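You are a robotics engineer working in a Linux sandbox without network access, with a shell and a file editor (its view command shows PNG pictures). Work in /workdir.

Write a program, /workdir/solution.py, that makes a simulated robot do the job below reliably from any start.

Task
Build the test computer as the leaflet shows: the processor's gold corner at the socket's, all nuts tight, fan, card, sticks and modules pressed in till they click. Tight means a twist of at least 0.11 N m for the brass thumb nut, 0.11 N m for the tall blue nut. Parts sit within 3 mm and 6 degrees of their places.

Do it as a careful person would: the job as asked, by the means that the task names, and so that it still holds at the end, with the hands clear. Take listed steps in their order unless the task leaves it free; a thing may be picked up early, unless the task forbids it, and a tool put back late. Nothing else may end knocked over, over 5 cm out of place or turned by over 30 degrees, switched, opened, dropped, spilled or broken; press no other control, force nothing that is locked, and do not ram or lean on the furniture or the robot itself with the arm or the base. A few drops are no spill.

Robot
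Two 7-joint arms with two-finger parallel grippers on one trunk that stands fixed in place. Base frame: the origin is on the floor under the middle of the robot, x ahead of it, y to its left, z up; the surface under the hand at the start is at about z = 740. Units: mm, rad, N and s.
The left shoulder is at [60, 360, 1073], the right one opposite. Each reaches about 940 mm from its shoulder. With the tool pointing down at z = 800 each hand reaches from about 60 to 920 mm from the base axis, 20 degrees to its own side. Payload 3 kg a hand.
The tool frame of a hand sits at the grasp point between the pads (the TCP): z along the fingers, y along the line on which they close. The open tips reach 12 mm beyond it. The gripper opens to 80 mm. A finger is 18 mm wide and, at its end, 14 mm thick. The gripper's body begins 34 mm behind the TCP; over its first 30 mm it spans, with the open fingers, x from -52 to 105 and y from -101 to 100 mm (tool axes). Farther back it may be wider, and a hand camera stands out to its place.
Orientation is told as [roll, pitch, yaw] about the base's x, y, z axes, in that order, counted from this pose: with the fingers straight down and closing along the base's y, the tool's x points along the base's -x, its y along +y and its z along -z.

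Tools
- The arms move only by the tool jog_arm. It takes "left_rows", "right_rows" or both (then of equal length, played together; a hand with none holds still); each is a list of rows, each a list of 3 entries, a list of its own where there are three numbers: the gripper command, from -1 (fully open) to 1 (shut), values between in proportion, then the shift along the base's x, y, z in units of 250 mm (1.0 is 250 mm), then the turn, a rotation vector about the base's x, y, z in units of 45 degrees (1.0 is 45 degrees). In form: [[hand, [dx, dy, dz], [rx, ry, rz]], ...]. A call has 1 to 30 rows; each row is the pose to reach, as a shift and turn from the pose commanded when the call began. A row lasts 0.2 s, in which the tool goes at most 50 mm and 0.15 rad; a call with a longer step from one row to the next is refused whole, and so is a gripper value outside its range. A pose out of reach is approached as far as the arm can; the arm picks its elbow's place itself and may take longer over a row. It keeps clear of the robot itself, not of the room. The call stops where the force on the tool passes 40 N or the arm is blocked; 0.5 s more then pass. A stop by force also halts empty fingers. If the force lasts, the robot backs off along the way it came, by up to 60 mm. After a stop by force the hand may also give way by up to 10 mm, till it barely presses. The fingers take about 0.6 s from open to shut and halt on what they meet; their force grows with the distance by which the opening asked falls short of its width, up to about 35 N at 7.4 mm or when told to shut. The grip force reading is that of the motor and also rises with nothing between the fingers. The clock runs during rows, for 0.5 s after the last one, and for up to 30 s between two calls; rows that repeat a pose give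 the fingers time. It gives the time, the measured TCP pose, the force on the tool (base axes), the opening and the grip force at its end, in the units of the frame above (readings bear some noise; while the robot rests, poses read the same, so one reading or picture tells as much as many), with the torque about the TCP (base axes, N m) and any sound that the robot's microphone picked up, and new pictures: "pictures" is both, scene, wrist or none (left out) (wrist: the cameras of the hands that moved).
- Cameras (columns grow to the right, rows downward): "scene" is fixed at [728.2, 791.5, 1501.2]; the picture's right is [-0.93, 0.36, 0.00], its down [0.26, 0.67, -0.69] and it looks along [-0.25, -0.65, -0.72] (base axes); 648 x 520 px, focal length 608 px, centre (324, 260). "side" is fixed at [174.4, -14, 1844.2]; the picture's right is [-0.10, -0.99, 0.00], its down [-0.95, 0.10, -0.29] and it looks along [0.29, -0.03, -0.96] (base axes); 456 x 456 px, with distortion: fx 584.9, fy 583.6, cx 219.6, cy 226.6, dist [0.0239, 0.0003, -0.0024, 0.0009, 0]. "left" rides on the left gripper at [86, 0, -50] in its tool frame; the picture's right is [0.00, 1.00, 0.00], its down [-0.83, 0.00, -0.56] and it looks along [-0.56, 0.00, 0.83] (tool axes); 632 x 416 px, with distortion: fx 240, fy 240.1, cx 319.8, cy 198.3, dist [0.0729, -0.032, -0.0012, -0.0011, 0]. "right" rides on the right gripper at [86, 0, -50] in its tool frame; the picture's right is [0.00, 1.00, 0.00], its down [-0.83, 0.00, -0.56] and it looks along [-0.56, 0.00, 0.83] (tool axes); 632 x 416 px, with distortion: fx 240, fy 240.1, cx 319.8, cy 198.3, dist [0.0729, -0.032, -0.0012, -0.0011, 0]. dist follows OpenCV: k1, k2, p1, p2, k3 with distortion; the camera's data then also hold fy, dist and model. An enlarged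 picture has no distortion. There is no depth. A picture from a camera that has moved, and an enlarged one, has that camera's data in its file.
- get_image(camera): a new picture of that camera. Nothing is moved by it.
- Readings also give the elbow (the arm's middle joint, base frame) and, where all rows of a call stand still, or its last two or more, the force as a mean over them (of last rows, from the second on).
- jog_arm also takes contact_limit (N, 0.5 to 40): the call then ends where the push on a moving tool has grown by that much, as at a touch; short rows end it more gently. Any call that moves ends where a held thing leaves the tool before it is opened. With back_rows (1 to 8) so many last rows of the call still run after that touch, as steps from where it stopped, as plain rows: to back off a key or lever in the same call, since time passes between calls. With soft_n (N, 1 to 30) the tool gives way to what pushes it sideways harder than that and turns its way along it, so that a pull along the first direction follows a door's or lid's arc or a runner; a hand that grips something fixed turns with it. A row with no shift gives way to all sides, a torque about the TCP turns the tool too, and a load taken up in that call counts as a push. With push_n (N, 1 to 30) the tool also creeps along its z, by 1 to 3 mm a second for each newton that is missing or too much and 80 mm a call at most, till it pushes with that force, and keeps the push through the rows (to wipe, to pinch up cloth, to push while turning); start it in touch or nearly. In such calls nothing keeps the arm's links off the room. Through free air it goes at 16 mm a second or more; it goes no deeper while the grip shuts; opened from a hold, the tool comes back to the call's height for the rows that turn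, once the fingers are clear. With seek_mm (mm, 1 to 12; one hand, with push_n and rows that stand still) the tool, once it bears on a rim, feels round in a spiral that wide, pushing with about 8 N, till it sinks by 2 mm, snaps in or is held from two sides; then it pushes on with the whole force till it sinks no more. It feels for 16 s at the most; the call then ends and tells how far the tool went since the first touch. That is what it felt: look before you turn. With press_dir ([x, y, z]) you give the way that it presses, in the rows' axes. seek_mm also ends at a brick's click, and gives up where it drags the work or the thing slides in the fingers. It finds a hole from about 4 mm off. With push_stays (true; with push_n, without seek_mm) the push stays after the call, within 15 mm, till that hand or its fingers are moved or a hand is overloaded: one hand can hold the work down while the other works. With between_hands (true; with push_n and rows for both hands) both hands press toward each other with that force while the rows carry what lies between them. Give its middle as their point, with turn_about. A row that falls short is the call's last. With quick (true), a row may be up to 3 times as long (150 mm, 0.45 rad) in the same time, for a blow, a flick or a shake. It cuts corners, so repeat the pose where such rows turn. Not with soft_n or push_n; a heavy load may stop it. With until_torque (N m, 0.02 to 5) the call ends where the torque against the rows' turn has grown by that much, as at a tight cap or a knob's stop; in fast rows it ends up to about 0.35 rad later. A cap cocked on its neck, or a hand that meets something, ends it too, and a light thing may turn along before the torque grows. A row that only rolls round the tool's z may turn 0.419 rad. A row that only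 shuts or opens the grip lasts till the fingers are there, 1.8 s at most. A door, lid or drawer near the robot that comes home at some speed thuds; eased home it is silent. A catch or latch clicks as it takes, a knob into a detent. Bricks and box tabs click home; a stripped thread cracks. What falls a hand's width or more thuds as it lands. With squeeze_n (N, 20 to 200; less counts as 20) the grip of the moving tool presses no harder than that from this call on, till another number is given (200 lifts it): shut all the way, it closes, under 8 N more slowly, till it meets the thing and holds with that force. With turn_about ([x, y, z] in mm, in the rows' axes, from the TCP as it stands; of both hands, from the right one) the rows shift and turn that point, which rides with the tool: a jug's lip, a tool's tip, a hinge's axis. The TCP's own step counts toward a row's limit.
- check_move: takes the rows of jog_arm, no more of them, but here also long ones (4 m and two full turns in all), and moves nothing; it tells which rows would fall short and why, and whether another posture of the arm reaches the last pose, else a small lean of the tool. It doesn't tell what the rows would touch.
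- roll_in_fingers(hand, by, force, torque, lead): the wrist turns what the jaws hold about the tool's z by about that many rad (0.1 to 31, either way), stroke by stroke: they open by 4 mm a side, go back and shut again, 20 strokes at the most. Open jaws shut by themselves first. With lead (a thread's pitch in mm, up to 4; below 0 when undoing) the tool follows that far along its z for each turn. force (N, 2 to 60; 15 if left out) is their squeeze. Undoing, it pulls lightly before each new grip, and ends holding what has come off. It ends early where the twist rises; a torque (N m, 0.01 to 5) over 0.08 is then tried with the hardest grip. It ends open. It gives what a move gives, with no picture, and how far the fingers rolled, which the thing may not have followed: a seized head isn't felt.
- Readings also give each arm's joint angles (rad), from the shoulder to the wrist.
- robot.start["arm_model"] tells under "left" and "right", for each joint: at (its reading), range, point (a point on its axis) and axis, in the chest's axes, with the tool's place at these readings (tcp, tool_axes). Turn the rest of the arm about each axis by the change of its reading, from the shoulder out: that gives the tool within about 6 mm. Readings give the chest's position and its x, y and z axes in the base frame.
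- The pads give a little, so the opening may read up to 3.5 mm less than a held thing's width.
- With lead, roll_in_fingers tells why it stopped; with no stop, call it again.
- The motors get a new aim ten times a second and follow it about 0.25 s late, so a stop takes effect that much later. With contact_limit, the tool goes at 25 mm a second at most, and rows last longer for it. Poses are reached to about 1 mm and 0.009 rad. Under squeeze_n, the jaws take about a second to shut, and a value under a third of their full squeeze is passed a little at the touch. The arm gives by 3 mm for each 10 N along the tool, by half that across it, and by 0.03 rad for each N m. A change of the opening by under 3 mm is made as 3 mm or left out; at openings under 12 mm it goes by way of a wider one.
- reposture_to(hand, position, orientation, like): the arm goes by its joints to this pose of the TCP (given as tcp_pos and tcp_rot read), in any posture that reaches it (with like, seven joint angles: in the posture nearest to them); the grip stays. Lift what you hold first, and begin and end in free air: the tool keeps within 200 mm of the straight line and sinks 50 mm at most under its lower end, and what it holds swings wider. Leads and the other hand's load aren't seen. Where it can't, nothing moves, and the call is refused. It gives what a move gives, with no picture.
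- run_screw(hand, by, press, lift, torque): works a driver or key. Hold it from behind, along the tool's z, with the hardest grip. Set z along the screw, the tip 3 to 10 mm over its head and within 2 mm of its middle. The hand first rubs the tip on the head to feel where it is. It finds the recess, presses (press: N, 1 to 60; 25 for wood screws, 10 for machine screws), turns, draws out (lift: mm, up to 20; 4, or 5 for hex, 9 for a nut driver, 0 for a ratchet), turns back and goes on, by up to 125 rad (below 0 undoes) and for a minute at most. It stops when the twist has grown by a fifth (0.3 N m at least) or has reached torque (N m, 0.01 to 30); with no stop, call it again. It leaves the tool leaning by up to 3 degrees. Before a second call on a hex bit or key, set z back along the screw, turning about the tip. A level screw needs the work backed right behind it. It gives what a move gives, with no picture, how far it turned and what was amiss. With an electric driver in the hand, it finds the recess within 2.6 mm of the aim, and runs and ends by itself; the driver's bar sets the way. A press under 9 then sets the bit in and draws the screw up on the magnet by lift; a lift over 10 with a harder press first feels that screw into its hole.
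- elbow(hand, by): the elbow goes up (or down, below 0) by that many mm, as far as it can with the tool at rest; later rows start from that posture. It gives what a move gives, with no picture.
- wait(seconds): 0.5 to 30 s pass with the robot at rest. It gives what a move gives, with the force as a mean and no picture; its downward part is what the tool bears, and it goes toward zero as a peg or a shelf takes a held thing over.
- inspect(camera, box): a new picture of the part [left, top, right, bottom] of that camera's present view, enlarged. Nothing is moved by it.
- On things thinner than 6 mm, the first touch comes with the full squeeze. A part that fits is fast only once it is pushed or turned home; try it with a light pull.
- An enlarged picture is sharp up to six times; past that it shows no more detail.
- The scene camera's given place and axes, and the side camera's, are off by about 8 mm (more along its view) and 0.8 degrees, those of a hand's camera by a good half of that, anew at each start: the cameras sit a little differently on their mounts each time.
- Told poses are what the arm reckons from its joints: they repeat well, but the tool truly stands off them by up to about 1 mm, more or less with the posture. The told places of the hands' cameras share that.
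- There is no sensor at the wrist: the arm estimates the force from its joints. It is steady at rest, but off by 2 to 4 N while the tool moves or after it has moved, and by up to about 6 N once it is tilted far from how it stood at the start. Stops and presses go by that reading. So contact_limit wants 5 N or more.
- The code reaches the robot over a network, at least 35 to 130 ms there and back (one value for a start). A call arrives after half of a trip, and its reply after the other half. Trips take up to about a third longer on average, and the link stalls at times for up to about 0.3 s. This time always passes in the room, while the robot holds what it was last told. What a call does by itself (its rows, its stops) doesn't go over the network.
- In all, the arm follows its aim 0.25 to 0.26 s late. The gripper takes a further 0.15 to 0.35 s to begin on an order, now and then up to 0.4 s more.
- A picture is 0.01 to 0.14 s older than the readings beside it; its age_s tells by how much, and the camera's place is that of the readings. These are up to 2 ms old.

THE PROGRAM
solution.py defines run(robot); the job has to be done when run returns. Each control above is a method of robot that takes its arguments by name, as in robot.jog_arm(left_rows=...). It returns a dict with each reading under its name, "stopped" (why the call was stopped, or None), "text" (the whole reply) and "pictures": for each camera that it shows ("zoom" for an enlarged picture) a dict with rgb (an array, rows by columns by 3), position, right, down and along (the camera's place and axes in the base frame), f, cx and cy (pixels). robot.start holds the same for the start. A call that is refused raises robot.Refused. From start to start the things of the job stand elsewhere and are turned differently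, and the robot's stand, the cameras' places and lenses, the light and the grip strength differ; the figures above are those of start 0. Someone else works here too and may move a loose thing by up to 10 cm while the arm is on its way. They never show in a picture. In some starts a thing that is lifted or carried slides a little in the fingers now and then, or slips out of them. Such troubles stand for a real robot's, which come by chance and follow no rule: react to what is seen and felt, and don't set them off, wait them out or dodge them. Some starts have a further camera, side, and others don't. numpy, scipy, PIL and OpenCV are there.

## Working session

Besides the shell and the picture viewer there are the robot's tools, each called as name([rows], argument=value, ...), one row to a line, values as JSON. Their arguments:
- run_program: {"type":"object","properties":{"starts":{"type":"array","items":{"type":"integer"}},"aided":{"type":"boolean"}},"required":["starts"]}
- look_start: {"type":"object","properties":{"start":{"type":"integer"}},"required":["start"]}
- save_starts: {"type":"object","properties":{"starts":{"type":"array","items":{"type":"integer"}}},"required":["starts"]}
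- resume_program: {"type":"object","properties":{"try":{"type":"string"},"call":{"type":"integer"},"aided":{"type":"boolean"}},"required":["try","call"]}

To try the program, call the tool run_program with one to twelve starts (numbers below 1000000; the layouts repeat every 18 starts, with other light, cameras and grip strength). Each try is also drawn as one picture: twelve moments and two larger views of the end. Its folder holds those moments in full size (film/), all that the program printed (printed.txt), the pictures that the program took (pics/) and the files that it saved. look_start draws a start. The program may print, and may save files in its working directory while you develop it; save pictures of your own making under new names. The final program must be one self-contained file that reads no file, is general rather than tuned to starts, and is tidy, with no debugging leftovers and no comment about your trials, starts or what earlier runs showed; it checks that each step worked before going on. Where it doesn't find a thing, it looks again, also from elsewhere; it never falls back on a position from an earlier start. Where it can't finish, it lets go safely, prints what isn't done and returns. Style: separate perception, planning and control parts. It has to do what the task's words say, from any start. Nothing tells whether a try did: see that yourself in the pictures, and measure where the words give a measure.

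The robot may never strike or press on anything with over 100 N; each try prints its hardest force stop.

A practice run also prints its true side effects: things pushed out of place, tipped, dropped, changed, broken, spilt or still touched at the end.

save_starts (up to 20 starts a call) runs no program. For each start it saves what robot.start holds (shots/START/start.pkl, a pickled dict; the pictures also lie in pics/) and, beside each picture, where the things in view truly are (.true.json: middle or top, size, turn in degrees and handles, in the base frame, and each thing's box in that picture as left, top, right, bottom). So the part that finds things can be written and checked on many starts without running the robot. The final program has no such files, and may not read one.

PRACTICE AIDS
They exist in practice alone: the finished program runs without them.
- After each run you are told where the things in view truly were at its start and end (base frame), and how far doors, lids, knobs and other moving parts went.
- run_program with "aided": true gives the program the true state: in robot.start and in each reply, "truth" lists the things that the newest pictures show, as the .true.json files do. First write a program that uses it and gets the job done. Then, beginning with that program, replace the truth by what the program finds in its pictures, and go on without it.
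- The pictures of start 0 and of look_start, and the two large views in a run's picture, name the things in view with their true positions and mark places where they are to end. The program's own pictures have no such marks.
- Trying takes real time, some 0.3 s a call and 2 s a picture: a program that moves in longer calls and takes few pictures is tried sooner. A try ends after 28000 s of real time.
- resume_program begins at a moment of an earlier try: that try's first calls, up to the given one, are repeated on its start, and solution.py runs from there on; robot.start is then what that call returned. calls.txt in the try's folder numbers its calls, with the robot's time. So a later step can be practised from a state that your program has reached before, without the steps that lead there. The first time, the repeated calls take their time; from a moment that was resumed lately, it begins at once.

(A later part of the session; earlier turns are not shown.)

```bash
cd /workdir && cat src/36_* src/52_*
```

```text
# ---------------------------------------------------------------------------
# Perception: what is where
# ---------------------------------------------------------------------------

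# A spot to look at, as long as fewer parts of a kind are known than the count.
Lead = namedtuple('Lead', 'kind spot count')


class Thing:
    """One part. Once it is on the build it has a place, and once it is fast there it is done.

    A doubtful part may lean on something; looked at from several sides, it may turn out to be askew.
    """

    def __init__(self, kind, pose, doubtful=False):
        self.kind, self.pose, self.doubtful, self.askew = kind, pose, doubtful, False
        self.place, self.done, self.misfits = None, False, 0

    @property
    def middle(self):
        return carry(self.pose, self.kind.middle)

    @property
    def fallen(self):
        return self.askew or self.pose[2, 2] < 0.9


def unblocked(view):
    """The pixels that the view's own hand and its load leave free."""
    return ~cover(view, [solid for solids, pose in view.blockers for solid in moved(solids, pose)], 2)


class Scene:
    """The bench with its fixtures, the parts on it and which of its spots have been seen."""

    def __init__(self, tray, leaflet):
        self.tray, self.leaflet = tray, LEAFLET.moved(leaflet)
        self.things = []
        self.leads, self.upset = [], set()
        self.supports = moved([*TRAY.solids, PEDESTAL, *BOARD_REST], tray)
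        self.screens = [self.leaflet] + moved(HOLDERS, tray)
        self.fixtures = self.supports + self.screens + moved(NEXT_BENCH, tray)
        self.corner = tray @ shift(BENCH_X[1], BENCH_Y[0])
        self.top = box(BENCH_X, BENCH_Y, (0, 40)).moved(tray)
        self.ground = box(BENCH_X + np.array([8, -8]), BENCH_Y + np.array([8, -8]), (0, 1)).moved(tray)
        spots = carry(tray, [(x, y, 8) for x in np.arange(BENCH_X[0] + 10, BENCH_X[1], 15)
                             for y in np.arange(BENCH_Y[0] + 10, BENCH_Y[1], 15)])
        self.spots = spots[self.leaflet.distance(spots) > 10]
        self.seen = np.zeros(len(self.spots), bool)

    def of(self, kind):
        return [thing for thing in self.things if thing.kind is kind]

    def loose(self, kind=None):
        return [thing for thing in self.things if thing.place is None and kind in (None, thing.kind)]

    def expect(self, kind, spot):
        """Note that one more part of a kind should lie about this spot."""
        self.leads.append(Lead(kind, spot, len(self.of(kind)) + 1))

    def lose(self, thing):
        self.things.remove(thing)
        self.upset.add(thing.kind)
        self.expect(thing.kind, thing.middle)

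    def at(self, place):
        return next((thing for thing in self.things if thing.place is place), None)

    @property
    def base(self):
        """The part that the others are put on: the frame, and later the mainboard."""
        return self.at(BOARD_PLACE) or self.at(FRAME_PLACE)

    def pose_of(self, place):
        return self.base.pose @ inverse(self.base.place.pose) @ place.pose

    def sits(self, place, pose):
        """Whether a part in this pose is on its stud or in its slot."""
        off = inverse(self.pose_of(place)) @ pose
        skew = min(abs(wrap(heading(off[:, 0]) - yaw)) for yaw in place.kind.turns)
        return (length(off[:2, 3]) < 2.5 and -5 < off[2, 3] < (place.entry if place.fixing else 2.5)
                and angle_between(off[:3, 2], UP) < 5 and (skew < 5 or place.kind.round))

    def move_build(self, base_pose):
        change = base_pose @ inverse(self.base.pose)
        for thing in self.things:
            if thing.place is not None:
                thing.pose = change @ thing.pose

    def blockers(self, but=()):
        """What can hide something, as a View takes it."""
        return [(thing.kind.bodies, thing.pose) for thing in self.things if thing not in but] + [
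            (self.screens, np.eye(4))]

    def support(self, place, kind):
        """The height on which a part of this kind would rest at a place."""
        if kind in (BOARD, FRAME):
            return TABLE + 10 * (kind is BOARD)
        solids = self.supports + [BOARD.bodies[0].moved(board.pose) for board in self.of(BOARD) if board.place]
        return max([TABLE] + [solid.corners[:, 2].max() for solid in solids
                              if solid.distance(np.r_[place[:2], solid.middle[2]]) < 0])

    def settled(self, kind, pose):
        """The nearest pose in which a part rests flat on what is under it."""
        rest = min(kind.rests, key=lambda rest: abs(rest[2, 2] - pose[2, 2]) if kind.round else -rest[2, :3] @ pose[2, :3])
        axis = int(np.argmin(np.abs(rest[2, :3]) + (0.3, 0.3, 0)))
        level = turn(z=heading(pose[:, axis]) - heading(rest[:, axis])) @ rest
        middle = carry(pose, kind.middle)
        return shift(*(middle - carry(level, kind.middle))[:2], self.support(middle, kind)) @ level

    def propped(self, kind, pose):
        """Whether a pose has a part lie partly inside a fixture, so that in truth it must lean on that."""
        skin = carry(pose, kind.skin)
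        held = kind is BOARD or (kind in KEYED and pose[2, 2] > 0.9)
        return not held and any(solid.distance(skin).min() < -1.5 for solid in self.supports + self.screens)

    def covered_by(self, board):
        """The spots not yet seen where the mainboard may hide a part."""
        local = carry(inverse(board.pose), self.spots) * (1, 1, 0)
        beside = BOARD_REST[0].moved(self.tray).distance(self.spots - 6 * UP) > 4
        return self.spots[~self.seen & beside & (BOARD.bodies[0].distance(local) < 1)]

    def traces(self, view, kind):
        """The spots where a view shows colours of a kind that no known part accounts for."""
        return [view.on_level(pixel, self.support(view.on_level(pixel, TABLE + 25), kind) + 8)
                for pixel, _ in blobs(view, kind, self.unexplained(view, kind) & unblocked(view) & cover(view, [self.ground]))]

    def unexplained(self, view, kind, but=None):
        """The pixels on the bench where no known part accounts for a colour of this kind."""
        known = [solid.moved(thing.pose) for thing in self.things for solid in thing.kind.solids
                 if thing is not but and any(tint == solid.tint or tint not in HUES for tint in kind.tints)]
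        return (cover(view, [self.top]) & ~cover(view, [self.leaflet], 2)
                & ~cover(view, known, 1.5 * view.focal / (view.eye[2] - TABLE) + 1))

    def in_sight(self, view, thing):
        """The share of a part that the view should show."""
        points = carry(thing.pose, thing.kind.skin[::max(1, len(thing.kind.skin) // 60)])
        others = view.behind(self.blockers([thing]))
        return np.mean(view.inside(view.project(points), 2) & ~others.hidden(points))

    def take_in(self, view, closer):
        """Forget the loose parts that a view no longer shows, and add those that it newly shows."""
        for thing in self.loose():
            if self.in_sight(view, thing) > 0.9 and colour_score(view, thing.kind, thing.pose) < 0.12:
                self.things.remove(thing)
        for kind in KINDS:
            self.add_found(view, closer, kind)
        self.seen |= self.shown(view, self.spots)

    def add_found(self, view, closer, kind):
        def usable(picture):
            return self.unexplained(picture, kind) & ~cover(picture, moved(*view.blockers[0]), 2)

        candidates = search(view, lambda points: closer(points).behind(self.blockers()), kind, usable, self.support,
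                            cover(view, [self.ground]))
        while len(self.of(kind)) < kind.count:
            merit, pose = next(candidates, (None, None))
            if merit is None:
                break
            if merit > (THIN_FOUND if kind in KEYED else FOUND):
                self.things.append(Thing(kind, pose, kind in self.upset or self.propped(kind, pose)))
                self.things[-1].place = FRAME_PLACE if kind is FRAME else None

    def shown(self, view, points):
        """Which points a view shows, near enough to make out a small part."""
        depth = (points - view.eye) @ view.camera[:3, 2]
        steep = (view.eye[2] - points[:, 2]) > 0.68 * np.linalg.norm(points - view.eye, axis=1)
        clear = view.inside(view.project(points), 12) & steep & (depth < view.focal / 0.55)
        clear[clear] = ~view.behind(self.blockers()).hidden(points[clear], 4)
        return clear


def find_tray(view, closer):
    """The parts tray's pose, which tells where the bench's fixtures are; None if it is not shown."""
    found = search(view, closer, TRAY, unblocked, lambda place, kind: TABLE)
    return next((pose for merit, pose in found if merit > FOUND), None)


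def find_leaflet(views, tray):
    """The score and the pose of the leaflet's stand."""
    sights = [(view, [LEAFLET_SHEET]) for view in views]
    fits = [fit_shape(sights, tray @ BEHIND_FRAME @ shift(y=y), (12, 18, 0, 0, 0, 3)) for y in range(-120, 121, 24)]
    return max((fit[::-1] for fit in fits), key=leading)


# ---------------------------------------------------------------------------
# Control: looking and measuring
# ---------------------------------------------------------------------------

def measure_leaflet(hand, tray):
    """The pose of the leaflet's stand, from as many views as that takes."""
    views = []
    for y in (60, 330, 200, 420):
        hand.go(tool_pose(carry(tray, (-70, y, 290)), 0, 12))
        views.append(hand.view())
        score, pose = find_leaflet(views, tray)
        if len(views) > 1 and score > FOUND:
            return pose
    raise Trouble('the leaflet is not to be seen')


def find_again(hand, scene, thing):
    """Measure a loose part closely; False if it is not where it was."""
    kind = thing.kind
    view = hand.view(surroundings(kind, thing.pose, 14)).behind(scene.blockers([thing]))
    tilts = 3 * (kind is BOARD)
    merit, pose = judge([view], kind, thing.pose, loose_doubt(kind, thing.pose, 4, 4, tilts))
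    merit, pose = judge([view], kind, pose, loose_doubt(kind, pose, 1, 1, tilts / 3))
    if merit > STILL_THERE:
        thing.pose = pose
    return merit > STILL_THERE


def resolve(views, scene, thing):
    """Settle from several views whether a doubtful part lies flat or askew; False if it is not there at all."""
    kind = thing.kind

    def usable(view):
        return scene.unexplained(view, kind, thing) & ~cover(view, moved(*view.blockers[0]), 2)

    def likelihood(fit):
        return fit[0] + 0.04 * (np.trace(fit[1][:3, :3]) > 2.8)

    fits = [identify_askew(views, kind, thing.middle, usable), judge(views, kind, thing.pose, (3,) * 6)]
    if kind in KEYED:
        fits.append(judge(views, kind, max(fits, key=leading)[1] @ turn(z=180), (1,) * 6))
    free = max(fits, key=likelihood)
    flat = max((judge(views, kind, pose, loose_doubt(kind, pose, 3, 3))
                for pose in (scene.settled(kind, thing.pose), scene.settled(kind, free[1]))), key=likelihood)
    tilted = free[0] > flat[0] + 0.08
    merit, thing.pose = free if tilted else flat
    thing.doubtful, thing.askew = False, tilted and not (kind in KEYED and thing.pose[2, 2] > 0.9)
    return merit > STILL_THERE


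def measure_build(hand, scene, place=None, load=None):
    """Measure where the build stands, most closely about a place; False if it is not about where it was."""
    base = scene.base
    solids, enough = base.kind.solids, BOARD_FITS if base.kind is BOARD else STILL_THERE

    def view_of(points):
        view = hand.view(points, load and (load.thing.kind.bodies, load.pose))
        return view.behind(scene.blockers([base, load and load.thing]))

    views = [view_of(surroundings(base.kind, base.pose, 10))]
    fits = [fit_shape([(views[0], solids)], base.pose, (reach, reach, 0, 0, 0, 1 + reach / 4), rounds=4)
            for reach in (4, 14, 35)]
    pose, score = max(fits, key=lambda fit: fit[1] - length((fit[0] - base.pose)[:2, 3]) / 300)
    if score < enough:
        return False
    scene.move_build(pose)
    if place is not None:
        views.append(view_of(carry(scene.pose_of(place), [(x, y, 0) for x in (-30, 30) for y in (-45, 45)])))
    scene.move_build(fit_shape([(view, solids) for view in views], pose, (1.5, 1.5, 0, 0, 0, 0.5), rounds=2)[0])
    return True


def find_build(hand, scene):
    """Look for the build all round where it was; False if it is not to be seen."""
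    base = scene.base
    view = hand.view()
    for x, y in sorted(itertools.product((0, -60, 60), (0, -60, 60, -110, 110)), key=length):
        pose, score = fit_shape([(view, base.kind.solids)], shift(x, y) @ base.pose, (35, 35, 0, 0, 0, 15), rounds=4)
        if score > BOARD_FITS:
            scene.move_build(pose)
            return True
    return False


def measure_seated(hand, scene, thing, highest):
    """The score of a part in its place and its pose there, up to so high above its seat."""
    kind, seat = thing.kind, scene.pose_of(thing.place)
    seat = min(alike(kind, seat), key=lambda pose: length(turn_between(pose, thing.pose)))
    points = np.vstack([surroundings(kind, shift(z=height) @ seat, 8) for height in (0, highest)])
    view = hand.view(points).behind(scene.blockers([thing]))

    def fit(pose, doubt):
        return refit([view], kind.against_board, pose, level_frame(kind, pose), doubt, most=350)

    fits = [fit(shift(z=height) @ seat, (0.3, 0.3, 3, 0, 0, 0)) for height in np.arange(0, highest + 1, 5)]
    pose = max(fits, key=lambda fit: fit[1] - abs((fit[0] - thing.pose)[2, 3]) / 80)[0]
    pose, score = fit(pose, (1.5, 1.5, 0, 1.5, 1.5, 0 if kind.round else 3))
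    return score, pose


class Sighting:
    """A picture of a held part, with the pose in the tool's axes that fits it best, and the edges that it shows.

    The part is free to have slid and turned between the pads, by about doubt from the guess.
    """

    def __init__(self, hand, kind, guess, doubt, screens=()):
        self.kind, self.tool = kind, hand.pose
        self.view = hand.view(surroundings(kind, self.tool @ guess, 10)).behind([(screens, np.eye(4))])
        self.pose, self.score = self.locate(kind.against_board, guess, doubt)
        self.pose = self.pose if self.score > STILL_THERE else guess
        self.edges = imprint(self.view, kind, self.tool @ self.pose)

    def fit(self, shape, guess, doubt, rounds):
        pose, score = refit([self.view], shape, self.tool @ guess, self.tool, doubt, rounds=rounds)
        return inverse(self.tool) @ pose, score

    def locate(self, shape, guess, doubt):
        swivel = 0.5 * doubt * (self.kind is BOARD)
        rough, _ = self.fit(shape, guess, (doubt, 0, doubt, swivel, 1.5 * doubt, swivel), 3)
        return self.fit(shape, rough, (1, 0.4, 1, 0.4, 1.5, 0.4), 2)

    def agreement(self, shape, pose):
        return self.fit(shape, pose, (0.25, 0.25, 0.25, 0, 0, 0), 1)[1]

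    def lead_over(self, other):
        """How much better this picture agrees with its own pose than with that of another."""
        return self.score - self.agreement(self.kind.against_board, other.pose)

    def slide_since(self, old):
        """How the part has moved in the tool since an older picture; None if it has not.

        The old picture's own edges tell that best, but on a round part most of them are mere glints.
        """
        if old.edges:
            poses = [self.locate(old.edges, guess, doubt)[0] for guess, doubt in ((old.pose, 5), (self.pose, 1.5))]
            following, followed = max(((self.agreement(old.edges, pose), pose) for pose in poses), key=leading)
            if self.agreement(old.edges, old.pose) > max(0.3, following - 0.1):
                return None
            if following > 0.45 and not self.kind.round:
                return followed @ inverse(old.pose)
        if self.score > STILL_THERE and min(self.lead_over(old), old.lead_over(self)) > 0.15:
            return self.pose @ inverse(old.pose)
        return None


class Load:
    """A part in a hand: pose is its pose in the tool's axes, kept up by looking at it."""

    def __init__(self, hand, thing, hold, pose, screens=()):
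        self.hand, self.thing, self.hold, self.width = hand, thing, hold, hand.width
        self.origin = pose
        self.pose = self.centred(inverse(hand.pose) @ pose)
        self.sighting = Sighting(hand, thing.kind, self.pose, 2, screens)

    def centred(self, pose):
        """The pose as the pads leave it: midway between them and square to them."""
        spot, axis = carry(pose, self.hold.pinch.spot), pose[:3, :3] @ self.hold.pinch.axis
        squaring = np.eye(4) if self.thing.kind is BOARD else aligning(axis, (0, np.sign(axis[1]), 0))
        return shift(spot[0], 0, spot[2]) @ squaring @ shift(*-spot) @ pose

    @property
    def held(self):
        return self.hand.opening == 0 and self.hand.width > (1.0 if self.hold.pinch.rough else max(2.0, self.width - 4))

    def check(self):
        if not self.held:
            raise Trouble(f'the {self.thing.kind.name} slipped out of the fingers')

    def update(self):
        """Look at the part and take account of any sliding; gives how far that has moved its corners."""
        before, old, corners = self.pose, self.sighting, self.thing.kind.corners
        new = Sighting(self.hand, self.thing.kind, old.pose, 5)
        slide = new.pose @ inverse(before) if old.score < STILL_THERE and new.score > FOUND else new.slide_since(old)
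        if slide is not None:
            self.sighting, self.pose = new, self.centred(slide @ before)
        return np.linalg.norm(carry(before, corners) - carry(self.pose, corners), axis=1).max()
```

```bash
cd /workdir && cat src/22_* src/34_*
```

```text
# ---------------------------------------------------------------------------
# Shapes: the parts and the bench
#
# Each part is drawn as it sits in the finished computer: x away from the frame's
# label, z up, the origin in the middle of its underside.
# ---------------------------------------------------------------------------

def chamfered(long, wide, corner):
    x, y = long / 2, wide / 2
    return [(corner - x, -y), (x - corner, -y), (x, corner - y), (x, y - corner),
            (x - corner, y), (corner - x, y), (-x, y - corner), (-x, corner - y)]


class Pinch:
    """A way to take a part: the spot between the pads, the part's width there and the axis on
    which they close. The TCP may stay short of the spot by up to slack. plays tell by how much the
    fingers open to take the part and to let it go; risk is what speaks against the pinch.
    A pinch that does not close along one of the part's own axes is rough: the part may turn in it."""

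    def __init__(self, spot, width, axis, slack, plays=(8.0, 8.0), risk=0.0):
        self.spot, self.width, self.slack, self.plays, self.risk = np.array(spot, float), width, slack, plays, risk
        self.rough = not isinstance(axis, str)
        self.axis = axis if self.rough else np.eye(3)['xyz'.index(axis)]


class Kind:
    """What is known of a sort of part.

    tints are the colours that give it away, turns the yaws at which it looks and fits the same
    (ANY_TURN for a round one) and lies the other ways in which it may come to rest. A part that is
    pressed in has a crown: where shut fingers can push it, and with which yaw.
    """

    def __init__(self, name, count, solids, tints, pinches=(), turns=(0,), lies=(), crown=None):
        self.name, self.count, self.solids, self.tints = name, count, solids, tints
        self.pinches, self.turns, self.round, self.crown = pinches, turns, turns is ANY_TURN, crown
        self.bodies = [solid for solid in solids if not solid.flat]
        self.against_board = [solid.untinted() if solid.tint == 'grey' else solid for solid in solids]
        self.corners = np.vstack([solid.corners for solid in self.bodies])
        self.middle = (self.corners.min(0) + self.corners.max(0)) / 2
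        self.radius = np.linalg.norm(self.corners - self.middle, axis=1).max()
        self.skin = np.vstack([solid.skin() for solid in self.bodies])
        self.rests = [np.eye(4)] + [self.resting(pose @ shift(*-self.middle)) for pose in lies]

    def resting(self, pose):
        """The pose, lowered or raised till the part rests on the level of the origin."""
        return shift(z=-carry(pose, self.corners)[:, 2].min()) @ pose


ANY_TURN = tuple(range(0, 360, 15))
CORNER_STUDS = [(x, y) for x in (76, -76) for y in (96, -96)]
RAIL_TOP, FRAME_STUD_TOP, SPACER_HEIGHT = 28.0, 53.5, 14.0
BOARD_TOP, SOCKET_FLOOR, SLOT_FLOOR, BOARD_STUD_TOP = 1.6, 5.6, 3.5, 31.4
SOCKET = (0, -18)
SINK_STUDS = [(0, 32), (0, -68)]
STICK_SLOTS = [(46, -18), (-46, -18)]
CARD_SLOT, RED_SLOT, PURPLE_SLOT, YELLOW_SLOT = (0.3, 74), (70, 46), (-70, 30), (-70, -44)
PROCESSOR_TOP, SINK_EAR_TOP, SINK_TOP = 5.0, 7.5, 25.8

FRAME = Kind('frame', 1, [
    *[block(x, 0, 19.4, 240, (8, 27.6), 'dark', 'outline') for x in (-76, 76)],
    *[block(0, y, 132.6, 19.4, (8, 27.6), 'dark', 'outline') for y in (-59.7, 59.7)],
    *[block(x, y, 11.4, 15.9, (RAIL_TOP, RAIL_TOP), 'light') for x, y in CORNER_STUDS],
    *[rod(x, y, 5, (RAIL_TOP, FRAME_STUD_TOP), None, 'outline') for x, y in CORNER_STUDS],
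    *[rod(x, y, 18, (0, 8), None, 'none') for x, y in CORNER_STUDS],
    box((14, 22), (-22, 22), (86.3, 86.3), 'orange', 'none', turn(y=-90)),
], ['dark'], turns=(0, 180))

BOARD = Kind('mainboard', 1, [
    block(0, 0, 170, 212, (0.2, BOARD_TOP), 'light', 'outline'),
    block(74.5, -18, 20.4, 75.5, (BOARD_TOP, 28.3)),
    *[rod(x, y, size, (BOARD_TOP, BOARD_TOP), tint) for x, y in CORNER_STUDS
      for size, tint in ((10.9, 'gold'), (6.1, None))],
    *[block(*slot, 6.9, 139, (BOARD_TOP, 8.6), 'dark', 'outline') for slot in STICK_SLOTS],
    block(*CARD_SLOT, 61.6, 8, (BOARD_TOP, 11.5), 'dark', 'outline'),
    block(*PURPLE_SLOT, 6.9, 25.5, (BOARD_TOP, 8.6), 'dark', 'outline'),
    block(*YELLOW_SLOT, 15.4, 56.2, (BOARD_TOP, 12.6), 'dark', 'outline'),
    block(*RED_SLOT, 10.5, 18.2, (BOARD_TOP, 11.5), None, 'outline'),
    block(*SOCKET, 46, 46, (BOARD_TOP, SOCKET_FLOOR), 'dark', 'outline'),
    block(*SOCKET, 32.1, 32.1, (SOCKET_FLOOR, SOCKET_FLOOR), 'gold'),
    Solid([(-17.5, 14.6), (-32.3, 14.6), (-32.3, -0.2)], BOARD_TOP, BOARD_TOP, 'gold'),
    block(-19.9, 94, 29.9, 13.9, (BOARD_TOP, 6.4)), rod(30, 94, 19.4, (BOARD_TOP, 4.4), None, 'outline'),
    block(0, -90, 70, 20, (BOARD_TOP, 10), None, 'none'),
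    *[rod(x, y, 10, (BOARD_TOP, 13.1), None, 'none') for x, y in SINK_STUDS],
    *[rod(x, y, 5, (13.1, BOARD_STUD_TOP), None, 'none') for x, y in SINK_STUDS],
], ['light'], [Pinch((*SINK_STUDS[0], 15.5), 10, 'y', 0), Pinch((74.5, -10, 25), 20.4, 'x', 4)])

SPACER = Kind('spacer', 4, [
    rod(0, 0, 14, (0, SPACER_HEIGHT), 'orange', 'outline'), rod(0, 0, 5.9, (SPACER_HEIGHT, SPACER_HEIGHT)),
], ['orange'], [Pinch((0, 0, 10), 14, 'y', 8)], ANY_TURN, [turn(y=90), turn(y=-90)])

BRASS_NUT = Kind('brass nut', 4, [
    rod(0, 0, 13.4, (0, 3.7), 'gold', 'outline'), rod(0, 0, 18.5, (3.7, 14.8), 'gold', 'outline'),
    rod(0, 0, 5.6, (14.8, 14.8)), rod(0, 0, 5.6, (0, 0), at=turn(x=180)),
], ['gold'], [Pinch((0, 0, 12), 18.5, 'y', 9)], ANY_TURN, [turn(y=90), turn(y=180)])

BLUE_NUT = Kind('blue nut', 2, [
    rod(0, 0, 13, (0, 20), 'blue', 'outline'), rod(0, 0, 18.6, (20, 31), 'blue', 'outline'),
    rod(0, 0, 5.6, (31, 31)), rod(0, 0, 5.6, (0, 0), at=turn(x=180)),
], ['blue'], [Pinch((0, 0, 27), 18.6, 'y', 9), Pinch((0, 0, 15.5), 31, 'z', 9)], ANY_TURN, [turn(y=81.5), turn(y=180)])

PROCESSOR = Kind('processor', 1, [
    Solid([(-19.9, -19.9), (19.9, -19.9), (19.9, 19.9), (-14, 19.9), (-19.9, 14)], 0, 1.6, 'green', 'outline'),
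    Solid(chamfered(33, 33, 1.7), 1.6, 4.6, 'grey', 'outline'),
    Solid([(-14.6, 14.6), (-14.6, 2.9), (-2.9, 14.6)], PROCESSOR_TOP, PROCESSOR_TOP, 'gold'),
], ['green', 'grey'], [
    *[Pinch((0, 0, 13.7), 33, axis, 0, (4.5, 14)) for axis in 'yx'],
    *[Pinch((0, 0, 11), 40, axis, 2) for axis in 'yx']])

SINK = Kind('heat sink', 1, [
    block(0, 0, 56.2, 58.2, (3.5, SINK_TOP), 'grey', 'outline'), block(0, 0, 18.1, 118.2, (3.5, SINK_EAR_TOP), 'grey'),
    block(0, 0, 34, 34, (0, 3.5), None, 'none'),
    *[rod(0, y, 6.1, (SINK_EAR_TOP, SINK_EAR_TOP)) for y in (-50, 50)],
    *[block(x * a, y * b, c, d, (SINK_TOP, 29.3), 'dark', 'outline') for x in (-1, 1) for y in (-1, 1)
      for a, b, c, d in ((26.7, 22.7, 2.3, 10.3), (22.7, 26.7, 10.3, 2.3))],
], ['grey'], [Pinch((0, 0, 22), 56.2, 'x', 6), Pinch((0, 0, 24), 58.2, 'y', 6)], (0, 180))

FAN = Kind('fan', 1, [
    Solid(chamfered(50, 50, 3.2), 0, 14.9, 'grey'), rod(0, 0, 46.8, (14.9, 14.9)),
    rod(0, 0, 15.4, (14.9, 14.9), 'blue', 'none'),
    *[rod(x, y, 4.7, (14.9, 14.9)) for x in (-20, 20) for y in (-20, 20)],
], ['grey', 'blue'], [Pinch((0, 0, 15), 50, axis, 4) for axis in 'xy'], (0, 90, 180, 270),
    crown=((0, 0, 14.9), 0))

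STICK = Kind('memory stick', 2, [
    Solid([(-63.7, 4.9), (63.7, 4.9), (63.7, 30.6), (-63.7, 30.6)], -3.3, 3.3, 'blue', 'outline', ALONG_X),
    Solid([(10.5, 30.6), (63.5, 30.6), (60.2, 34), (14.4, 34)], -3.3, 3.3, 'blue', 'outline', ALONG_X),
    Solid([(-25.3, 30.6), (-63.5, 30.6), (-60.2, 34), (-29.1, 34)], -3.3, 3.3, 'blue', 'outline', ALONG_X),
    block(0, 0, 1.3, 133.4, (0, 16), None, 'none'),
], ['blue'], [*[Pinch((0, y, 28), 6.6, 'x', 6) for y in (0, 52, -52)],
              *[Pinch((0, y, 17), 34, 'z', 9.7) for y in (40, -40)]],
    lies=[turn(y=90), turn(y=-90)], crown=((0, -6, 30.6), 0))

CARD = Kind('network card', 1, [
    box((-46.1, 46.1), (-0.8, 0.8), (9, 62.2), 'green', 'outline'),
    box((-16, 16), (-7, 7), (26.3, 58.6), 'grey', 'outline'),
    box((26.5, 45.4), (-6, -0.8), (21, 36)), box((-28.2, 28.2), (-0.8, 0.8), (0, 9), None, 'none'),
], ['green'], [Pinch((0, 0, 50), 14, 'y', 6), *[Pinch((x, 0, 35.6), 53.2, 'z', 9) for x in (39, -39)]],
    lies=[turn(x=90), turn(x=-90)], crown=((0, 0, 62.2), 90))

RED = Kind('red module', 1, [
    Solid(chamfered(8.6, 17.7, 1.6), 10, 41.2, 'red', 'outline'), block(0, 0, 4.5, 12.2, (0, 10), None, 'none'),
], ['red'], [Pinch((0, 0, 35), 17.8, 'y', 8), Pinch((0, 0, 10), 17.8, 'y', 9), Pinch((0, 0, 10), 8.6, 'x', 7)],
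    lies=[turn(y=90)], crown=((0, 0, 41.2), 0))

PURPLE = Kind('purple module', 1, [
    Solid(chamfered(7.8, 21.8, 0.6), 6, 45.5, 'purple', 'outline'), block(0, 0, 1.6, 20.2, (0, 6), None, 'none'),
], ['purple'], [Pinch((0, 0, 45), 7.8, 'x', 6, (14, 6)), Pinch((0, 0, 39), 21.8, 'y', 8, risk=10),
                Pinch((0, 0, 9), 21.8, 'y', 9.5), Pinch((0, 0, 9), 7.8, 'x', 7)],
    lies=[turn(y=90)], crown=((0, 0, 45.5), 0))

YELLOW = Kind('yellow module', 1, [
    block(0, 0, 13, 50.2, (35.5, 37.5), 'gold', 'outline'), block(5.5, 0, 2, 46.2, (13.5, 35.4), 'gold', 'outline'),
    *[block(0, y, 13, 2, (13.5, 35.5), 'gold', 'outline') for y in (-24.1, 24.1)],
    block(0, 0, 9.2, 50.7, (0, 9.4), 'grey', 'outline'), block(0, 0, 12.8, 52, (9.4, 13.5), 'grey', 'outline'),
    block(1, 0, 7, 9.6, (20.5, 30.5), 'plain', 'none'), *[rod(0, y, 5, (13.5, 24), 'plain', 'none') for y in (-14, 14)],
], ['gold'], [Pinch((0, 0, 28), 51, 'y', 12), Pinch((0, 0, 17), 51, 'y', 9), Pinch((0, 0, 6), 52, 'y', 9)],
    lies=[turn(y=90), turn(y=-90)], crown=((0, 0, 37.5), 0))

KINDS = [BOARD, FRAME, STICK, CARD, YELLOW, FAN, SINK, PROCESSOR, RED, PURPLE, BLUE_NUT, BRASS_NUT, SPACER]
# Thin parts that stand only in a holder or slot and go in only one way round; some do not show which.
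UNMARKED = [RED, PURPLE]
KEYED = [STICK, CARD, YELLOW] + UNMARKED


class Place:
    """Where a part belongs, in the frame's axes.

    Coming down, the part meets its stud or slot at entry above that, and it is surely
    on or in it at inside. There it is left to slide, or it is pressed or screwed home.
    """

    def __init__(self, kind, spot, height, entry, inside, fixing=None):
        self.kind, self.pose = kind, shift(*spot, height)
        self.entry, self.inside, self.fixing = entry, inside, fixing


BOARD_LEVEL = RAIL_TOP + SPACER_HEIGHT + 0.2
SINK_LEVEL = BOARD_LEVEL + SOCKET_FLOOR + PROCESSOR_TOP
SLOT_LEVEL = BOARD_LEVEL + SLOT_FLOOR
FRAME_PLACE = Place(FRAME, (0, 0), 0, 0, 0)
BOARD_PLACE = Place(BOARD, (0, 0), BOARD_LEVEL, FRAME_STUD_TOP - BOARD_LEVEL, 6)

# The leaflet's steps; within one step the order is free.
STEPS = [
    [Place(SPACER, stud, RAIL_TOP, FRAME_STUD_TOP - RAIL_TOP, 12) for stud in CORNER_STUDS],
    [BOARD_PLACE],
    [Place(BRASS_NUT, stud, BOARD_LEVEL + BOARD_TOP, 9.7, 7.3, 'screw') for stud in CORNER_STUDS],
    [Place(PROCESSOR, SOCKET, BOARD_LEVEL + SOCKET_FLOOR, 4, 3.5)],
    [Place(SINK, SOCKET, SINK_LEVEL, 17.3, 5)],
    [Place(BLUE_NUT, stud, SINK_LEVEL + SINK_EAR_TOP, 13.3, 11, 'screw') for stud in SINK_STUDS],
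    [Place(FAN, SOCKET, SINK_LEVEL + SINK_TOP, 5, 3, 'press')],
    [Place(STICK, slot, SLOT_LEVEL, 5.1, 3.3, 'press') for slot in STICK_SLOTS],
    [Place(CARD, CARD_SLOT, SLOT_LEVEL, 8, 5, 'press')],
    [Place(RED, RED_SLOT, SLOT_LEVEL, 8, 5, 'press')],
    [Place(PURPLE, PURPLE_SLOT, SLOT_LEVEL, 5.1, 3.3, 'press')],
    [Place(YELLOW, YELLOW_SLOT, SLOT_LEVEL, 9.1, 6.5, 'press')],
]

# The bench and what is fixed on it, about the middle of the parts tray. Walls bound it at the rear and right.
TRAY_TOP = 5.0
TRAY = Kind('tray', 1, [block(0, 0, 199, 249, (0, TRAY_TOP), 'tan', 'outline')], ['tan'], turns=(0, 180))
BENCH_X, BENCH_Y = (-235, 305), (-300, 850)
PEDESTAL = block(-61.7, 84.5, 30, 30, (TRAY_TOP, 14))
HOLDERS = [block(40.3, -40.3, 12.5, 141, (TRAY_TOP, 22)), block(82.3, -40.3, 12.5, 141, (TRAY_TOP, 22)),
           block(40.5, 92.3, 64, 9, (TRAY_TOP, 16)), block(-12.1, 4.6, 13, 28, (TRAY_TOP, 21)),
           block(-67.9, -95.4, 9, 17, (TRAY_TOP, 14)), block(-12.3, -73.5, 15, 56, (TRAY_TOP, 15))]
ON_BOARD_REST = shift(-4.5, 555, 16)
BOARD_REST = moved([block(0, 0, 121, 150, (-16, -12)), *[block(0, y, 121, 16, (-12, 0)) for y in (-60, 60)]], ON_BOARD_REST)
NEXT_BENCH = [box((-300, 900), (BENCH_Y[1] + 15, 1500), (0, 70)), box((-300, 900), (BENCH_Y[1] + 190, 1500), (0, 400))]

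# The leaflet's stand and its sheet, about the middle of their foot, which is somewhere behind the frame.
LEAFLET = Solid([(0, -3), (0, 195), (335, 195)], -214, 214, at=ALONG_Y)
LEAFLET_SHEET = box((6, 380), (-210.3, 210.3), (0, 0), 'light', at=turn(y=-60))
BEHIND_FRAME = shift(110, 275)


# ---------------------------------------------------------------------------
# Perception: finding parts by their colours and shapes
# ---------------------------------------------------------------------------

# Merits: enough for a closer look, to confirm a known part, and to count a thin or a stout part as found.
WORTH_A_LOOK, STILL_THERE, THIN_FOUND, FOUND = 0.25, 0.36, 0.42, 0.52
BOARD_FITS = 0.55


def level_frame(kind, pose):
    """Level axes at a part's middle."""
    return shift(*carry(pose, kind.middle))


def refit(views, solids, pose, frame, doubt, **options):
    """fit_shape with the doubt given along and about the axes of another frame."""
    local = moved(solids, inverse(frame) @ pose)
    fitted, score = fit_shape([(view, local) for view in views], frame, doubt, **options)
    return fitted @ inverse(frame) @ pose, score


def paint(image, pixels, value):
    hull = cv2.convexHull(np.round(np.clip(pixels, -4000, 4000) * 16).astype(np.int32))
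    cv2.fillConvexPoly(image, hull, value, shift=4)


def cover(view, solids, grow=0.0):
    """The pixels that these solids take up, grown by some pixels."""
    mask = np.zeros(view.rgb.shape[:2], np.uint8)
    for solid in solids:
        points = np.linspace(solid.starts, solid.ends, 2 if solid.radius < 60 else 12).reshape(-1, 3)
        points = points[(points - view.eye) @ view.camera[:3, 2] > 5]
        if len(points) > 2:
            paint(mask, view.project(points), 1)
    size = 2 * int(round(grow)) + 1
    return cv2.dilate(mask, cv2.getStructuringElement(cv2.MORPH_ELLIPSE, (size, size))) > 0


class Patch:
    """The part of a view about a place, scaled down, for matching a kind's colours in many poses."""

    def __init__(self, view, kind, place, reach, usable):
        self.view, self.kind = view, kind
        native = view.focal / max((place - view.eye) @ view.camera[:3, 2], 20.0)
        self.zoom = min(2.0, np.clip(kind.radius * 0.9, 18, 50) / (kind.radius * native))
        slant = length(place - view.eye) * native / view.focal
        self.inner = int(native * self.zoom * kind.radius * slant) + 6
        self.margin = int(np.ceil(native * self.zoom * reach))
        self.middle = view.project(place)
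        steps = np.arange(-self.inner - self.margin, self.inner + self.margin + 1) / self.zoom
        grid = np.stack(np.meshgrid(steps, steps), -1) + self.middle
        self.usable = read(usable.astype(np.float32), grid) * view.inside(grid)
        self.tints = {tint: read(cv2.GaussianBlur(view.tint(tint), (0, 0), 0.4 / self.zoom), grid) * self.usable
                      for tint in {solid.tint for solid in kind.solids} - {None}}

    def labels(self, pose):
        """A picture of which solid shows where, counted from 1."""
        image = np.zeros((2 * self.inner + 1,) * 2, np.uint8)
        eye = carry(inverse(pose), self.view.eye)
        corners = [carry(pose, solid.corners) for solid in self.kind.solids]
        order = np.argsort([np.inf if solid.flat else points[:, 2].max()
                            for points, solid in zip(corners, self.kind.solids)], kind='stable')
        for index in order:
            solid = self.kind.solids[index]
            if not solid.flat or (solid.normals[-2] @ eye > solid.levels[-2] and not any(
                    body.hides(eye, solid.middle[None], -0.1)[0] for body in self.kind.bodies[:3])):
                paint(image, (self.view.project(corners[index]) - self.middle) * self.zoom + self.inner, int(index) + 1)
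        return image

    def agreement(self, pose):
        """The share of the part's pixels that have the colour which they should have."""
        shown = np.array([None, *[solid.tint for solid in self.kind.solids]])[self.labels(pose)]
        inner = [cv2.erode((shown == tint).astype(np.uint8), np.ones((3, 3))) > 0 for tint in self.tints]
        return sum(image[own].sum() for own, image in zip(inner, self.tints.values())) / max(1, np.sum(inner))

    def match(self, pose):
        """The best agreement of the colours near this pose, up to 1, and the pose shifted to there."""
        labels = self.labels(pose)
        shown = np.array([None, *[solid.tint or 'any' for solid in self.kind.solids]])
        total, weights = 0.0, 1e-6
        for tint, image in self.tints.items():
            own = (shown == tint)[labels]
            ring = (cv2.dilate(own.astype(np.uint8), np.ones((7, 7))) > 0) & ~own & ~(shown == 'any')[labels]
            if own.sum() > 3 and ring.any():
                weight = np.sqrt(own.sum()) * (1.0 if tint in HUES else 0.6)
                pattern = (own / own.sum() - ring / ring.sum()).astype(np.float32)
                total = total + weight * cv2.matchTemplate(image, pattern, cv2.TM_CCORR)
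                weights += weight
        _, best, _, spot = cv2.minMaxLoc(np.atleast_2d(total / weights))
        middle = carry(pose, self.kind.middle)
        pixel = self.view.project(middle) + (np.array(spot) - self.margin) / self.zoom
        return best, shift(*self.view.on_level(pixel, middle[2]) - middle) @ pose


def patch_at(view, kind, pose):
    return Patch(view, kind, carry(pose, kind.middle), 0, np.ones(view.rgb.shape[:2]))


def colour_score(view, kind, pose):
    return patch_at(view, kind, pose).match(pose)[0]


def blobs(view, kind, usable):
    """The middles of those patches of a kind's colours that are large enough, the largest first."""
    found = []
    for tint in kind.tints:
        mask = (view.tint(tint) > 0.5) & usable
        _, _, stats, middles = cv2.connectedComponentsWithStats(mask.astype(np.uint8))
        size = max(solid.radius for solid in kind.solids if solid.tint == tint)
        for area, middle in zip(stats[1:, cv2.CC_STAT_AREA], middles[1:]):
            scale = view.focal / ((view.on_level(middle, TABLE + 10) - view.eye) @ view.camera[:3, 2])
            if area > max(12, min(0.3 * size ** 2, 6 * size) * scale ** 2):
                found.append((area, middle, np.sqrt(area) / scale))
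    return [entry[1:] for entry in sorted(found, key=lambda entry: -entry[0])[:kind.count + 5]]


def guesses(view, kind, pixel, spread, usable, support):
    """The scores and poses that best match a patch of colour; support gives the height to rest on."""
    ground = view.on_level(pixel, TABLE + 10)
    for _ in range(2):
        level = support(ground, kind)
        ground = view.on_level(pixel, level + min(kind.middle[2], 15))
    patch = Patch(view, kind, ground, 0.5 * max(kind.radius, spread) + 4, usable)
    trials = []
    for index, rest in enumerate(kind.rests):
        period = 360 // len(kind.turns) if abs(rest[2, 2]) > 0.9 else 360
        step = 6 if kind.radius > 45 else 12
        for yaw in [0] if period < 90 else np.arange(-period / 2, period / 2, step):
            place = view.on_level(pixel, level + carry(rest, kind.middle)[2])
            score, pose = patch.match(shift(*place[:2], level) @ turn(z=yaw) @ rest)
            trials.append((score, index, yaw, period, pose))
    best = []
    for trial in sorted(trials, key=lambda trial: -trial[0]):
        rivals = [other for other in best if other[1] == trial[1]]
        if len(rivals) < 3 and all(abs(wrap(trial[2] - other[2], trial[3])) > 30 for other in rivals):
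            best.append(trial)
    return [(trial[0], trial[4]) for trial in best[:5] if trial[0] > best[0][0] - 0.15]


def loose_doubt(kind, pose, shifts, turns, tilts=0.0):
    """How unsure a pose is in level axes; a round part that stands has no yaw to find."""
    standing = kind.round and abs(pose[2, 2]) > 0.9
    return shifts, shifts, 0.7 * tilts, tilts, tilts, 0 if standing else turns


def judge(views, kind, pose, doubt):
    """A part's merit by edges and colours, up to 1, and its pose fitted from a guess."""
    pose, score = refit(views, kind.solids, pose, level_frame(kind, pose), doubt, most=350)
    return (score + np.mean([colour_score(view, kind, pose) for view in views])) / 2, pose


def identify(view, kind, pixel, usable, support):
    """The merit and pose of the part of this kind that best explains what lies at a pixel.

    In doubt a part is taken to stand, and a keyed one to stand the way round that it is fitted.
    """
    def likelihood(fit):
        merit, pose = fit
        if kind in KEYED:
            merit += patch_at(view, kind, pose).agreement(pose) + 0.05 * (np.trace(pose[:3, :3]) > 2.9)
        return merit + 0.03 * (pose[2, 2] > 0.9)

    found, tilts = [], 7 * (kind is BOARD)
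    for _, pose in guesses(view, kind, pixel, 0, usable, support):
        fit = judge([view], kind, pose, loose_doubt(kind, pose, 2 + kind.radius / 18, 5, tilts))
        found.append(judge([view], kind, fit[1], loose_doubt(kind, pose, 3, 1.5, 3)) if tilts else fit)
    if kind in KEYED:
        flipped = max(found, key=likelihood)[1] @ turn(z=180)
        found.append(judge([view], kind, flipped, loose_doubt(kind, flipped, 2, 2)))
    if kind in UNMARKED:
        found += [(merit, pose @ turn(z=180)) for merit, pose in found]
    return max(found, key=likelihood)


def crossing(views, points):
    """Where the rays from each view through its point come nearest to one another, and by how much they miss."""
    rays = [unit(point - view.eye) for view, point in zip(views, points)]
    planes = [1.001 * np.eye(3) - np.outer(ray, ray) for ray in rays]
    spot = np.linalg.solve(sum(planes), sum(plane @ point for plane, point in zip(planes, points)))
    return spot, max(length(plane @ (spot - point)) for plane, point in zip(planes, points))


def identify_askew(views, kind, spot, usable):
    """The merit and pose of a part that lies anyhow about a spot, from close views from several sides."""
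    patches = [Patch(view, kind, spot, 14 + 0.3 * kind.radius, usable(view)) for view in views]
    random = np.random.default_rng(1)

    def trial(orientation):
        pose = placed(orientation, spot) @ shift(*-kind.middle)
        scores, poses = zip(*(patch.match(pose) for patch in patches))
        middle, miss = crossing(views, [carry(shifted, kind.middle) for shifted in poses])
        return np.mean(scores) - miss / (10 + kind.radius), shift(*middle - spot) @ pose

    def refined(fit):
        for spread in (14, 9, 6, 3):
            fit = max([fit] + [trial(turn(*random.normal(0, spread, 3)) @ fit[1]) for _ in range(14)], key=leading)
        return judge(views, kind, judge(views, kind, fit[1], (3, 3, 3, 5, 5, 5))[1], (1, 1, 1, 2, 2, 2))

    trials = [trial(turn(*vector)) for vector in Rotation.random(800, random).as_rotvec(degrees=True)]
    return max(map(refined, sorted(trials, key=leading)[-10:]), key=leading)


def imprint(view, kind, pose, most=330):
    """The crisp edges that a view shows on a part, as a shape in the part's axes; it is empty if they are few."""
    image = cv2.GaussianBlur(np.sqrt(view.rgb + 15), (0, 0), 1.5)
    slopes = np.stack([cv2.Sobel(image, cv2.CV_32F, *way) / 8 for way in ((1, 0), (0, 1))], -1)
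    slopes = np.take_along_axis(slopes, np.linalg.norm(slopes, axis=3).argmax(2)[..., None, None], 2)[:, :, 0]
    edges = cv2.Canny(*np.int16(1000 * slopes).transpose(2, 0, 1), 70, 130, L2gradient=True) > 0
    rows, columns = np.nonzero(edges & cover(view, moved(kind.bodies, pose), 8))
    eye, pixels, along = carry(inverse(pose), view.eye), np.c_[columns, rows], unit(slopes[rows, columns, ::-1] * (1, -1))
    rays = [carry(inverse(pose) @ view.camera, np.c_[(spots - view.centre) / view.focal, np.ones(len(rows))] * 500) - eye
            for spots in (pixels - 1.5 * along, pixels + 1.5 * along)]
    shares = np.ones(len(rows))
    for margin in (0.0, 0.7):
        shares = np.where(shares < 1, shares, np.min([body.entries(eye, eye + rays[0], margin) for body in kind.bodies], 0))
    starts, ends = (eye + ray * shares[:, None] for ray in rays)
    own = (shares < 1) & ~view.hidden(carry(pose, starts), 1.2)
    sectors = np.round(np.arctan2(*along.T) / np.pi * 4) % 4
    chosen = [np.flatnonzero(own & (sectors == sector)) for sector in range(4)]
    chosen = np.concatenate([indices[::1 + 3 * len(indices) // most] for indices in chosen])
    return [Seam(starts[chosen], ends[chosen])] if len(chosen) > 40 else []


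def surroundings(kind, pose, margin):
    """Points that frame a part with a margin."""
    return (carry(pose, kind.corners)[:, None] + margin * np.vstack([np.eye(3), -np.eye(3)])).reshape(-1, 3)


def search(view, closer, kind, usable, support, ground=True):
    """Yields the merit and pose of each patch that could be a part of this kind.

    closer gives an enlarged view about some points and usable the pixels of a view that may count;
    ground marks the pixels where a patch may lie.
    """
    for pixel, spread in blobs(view, kind, usable(view) & ground):
        score, pose = guesses(view, kind, pixel, spread, usable(view), support)[0]
        if score > WORTH_A_LOOK and view.inside(view.project(carry(pose, kind.skin)), 2).mean() > 0.97:
            close = closer(surroundings(kind, pose, 10 + 0.2 * kind.radius))
            yield identify(close, kind, close.project(carry(pose, kind.middle)), usable(close), support)
```

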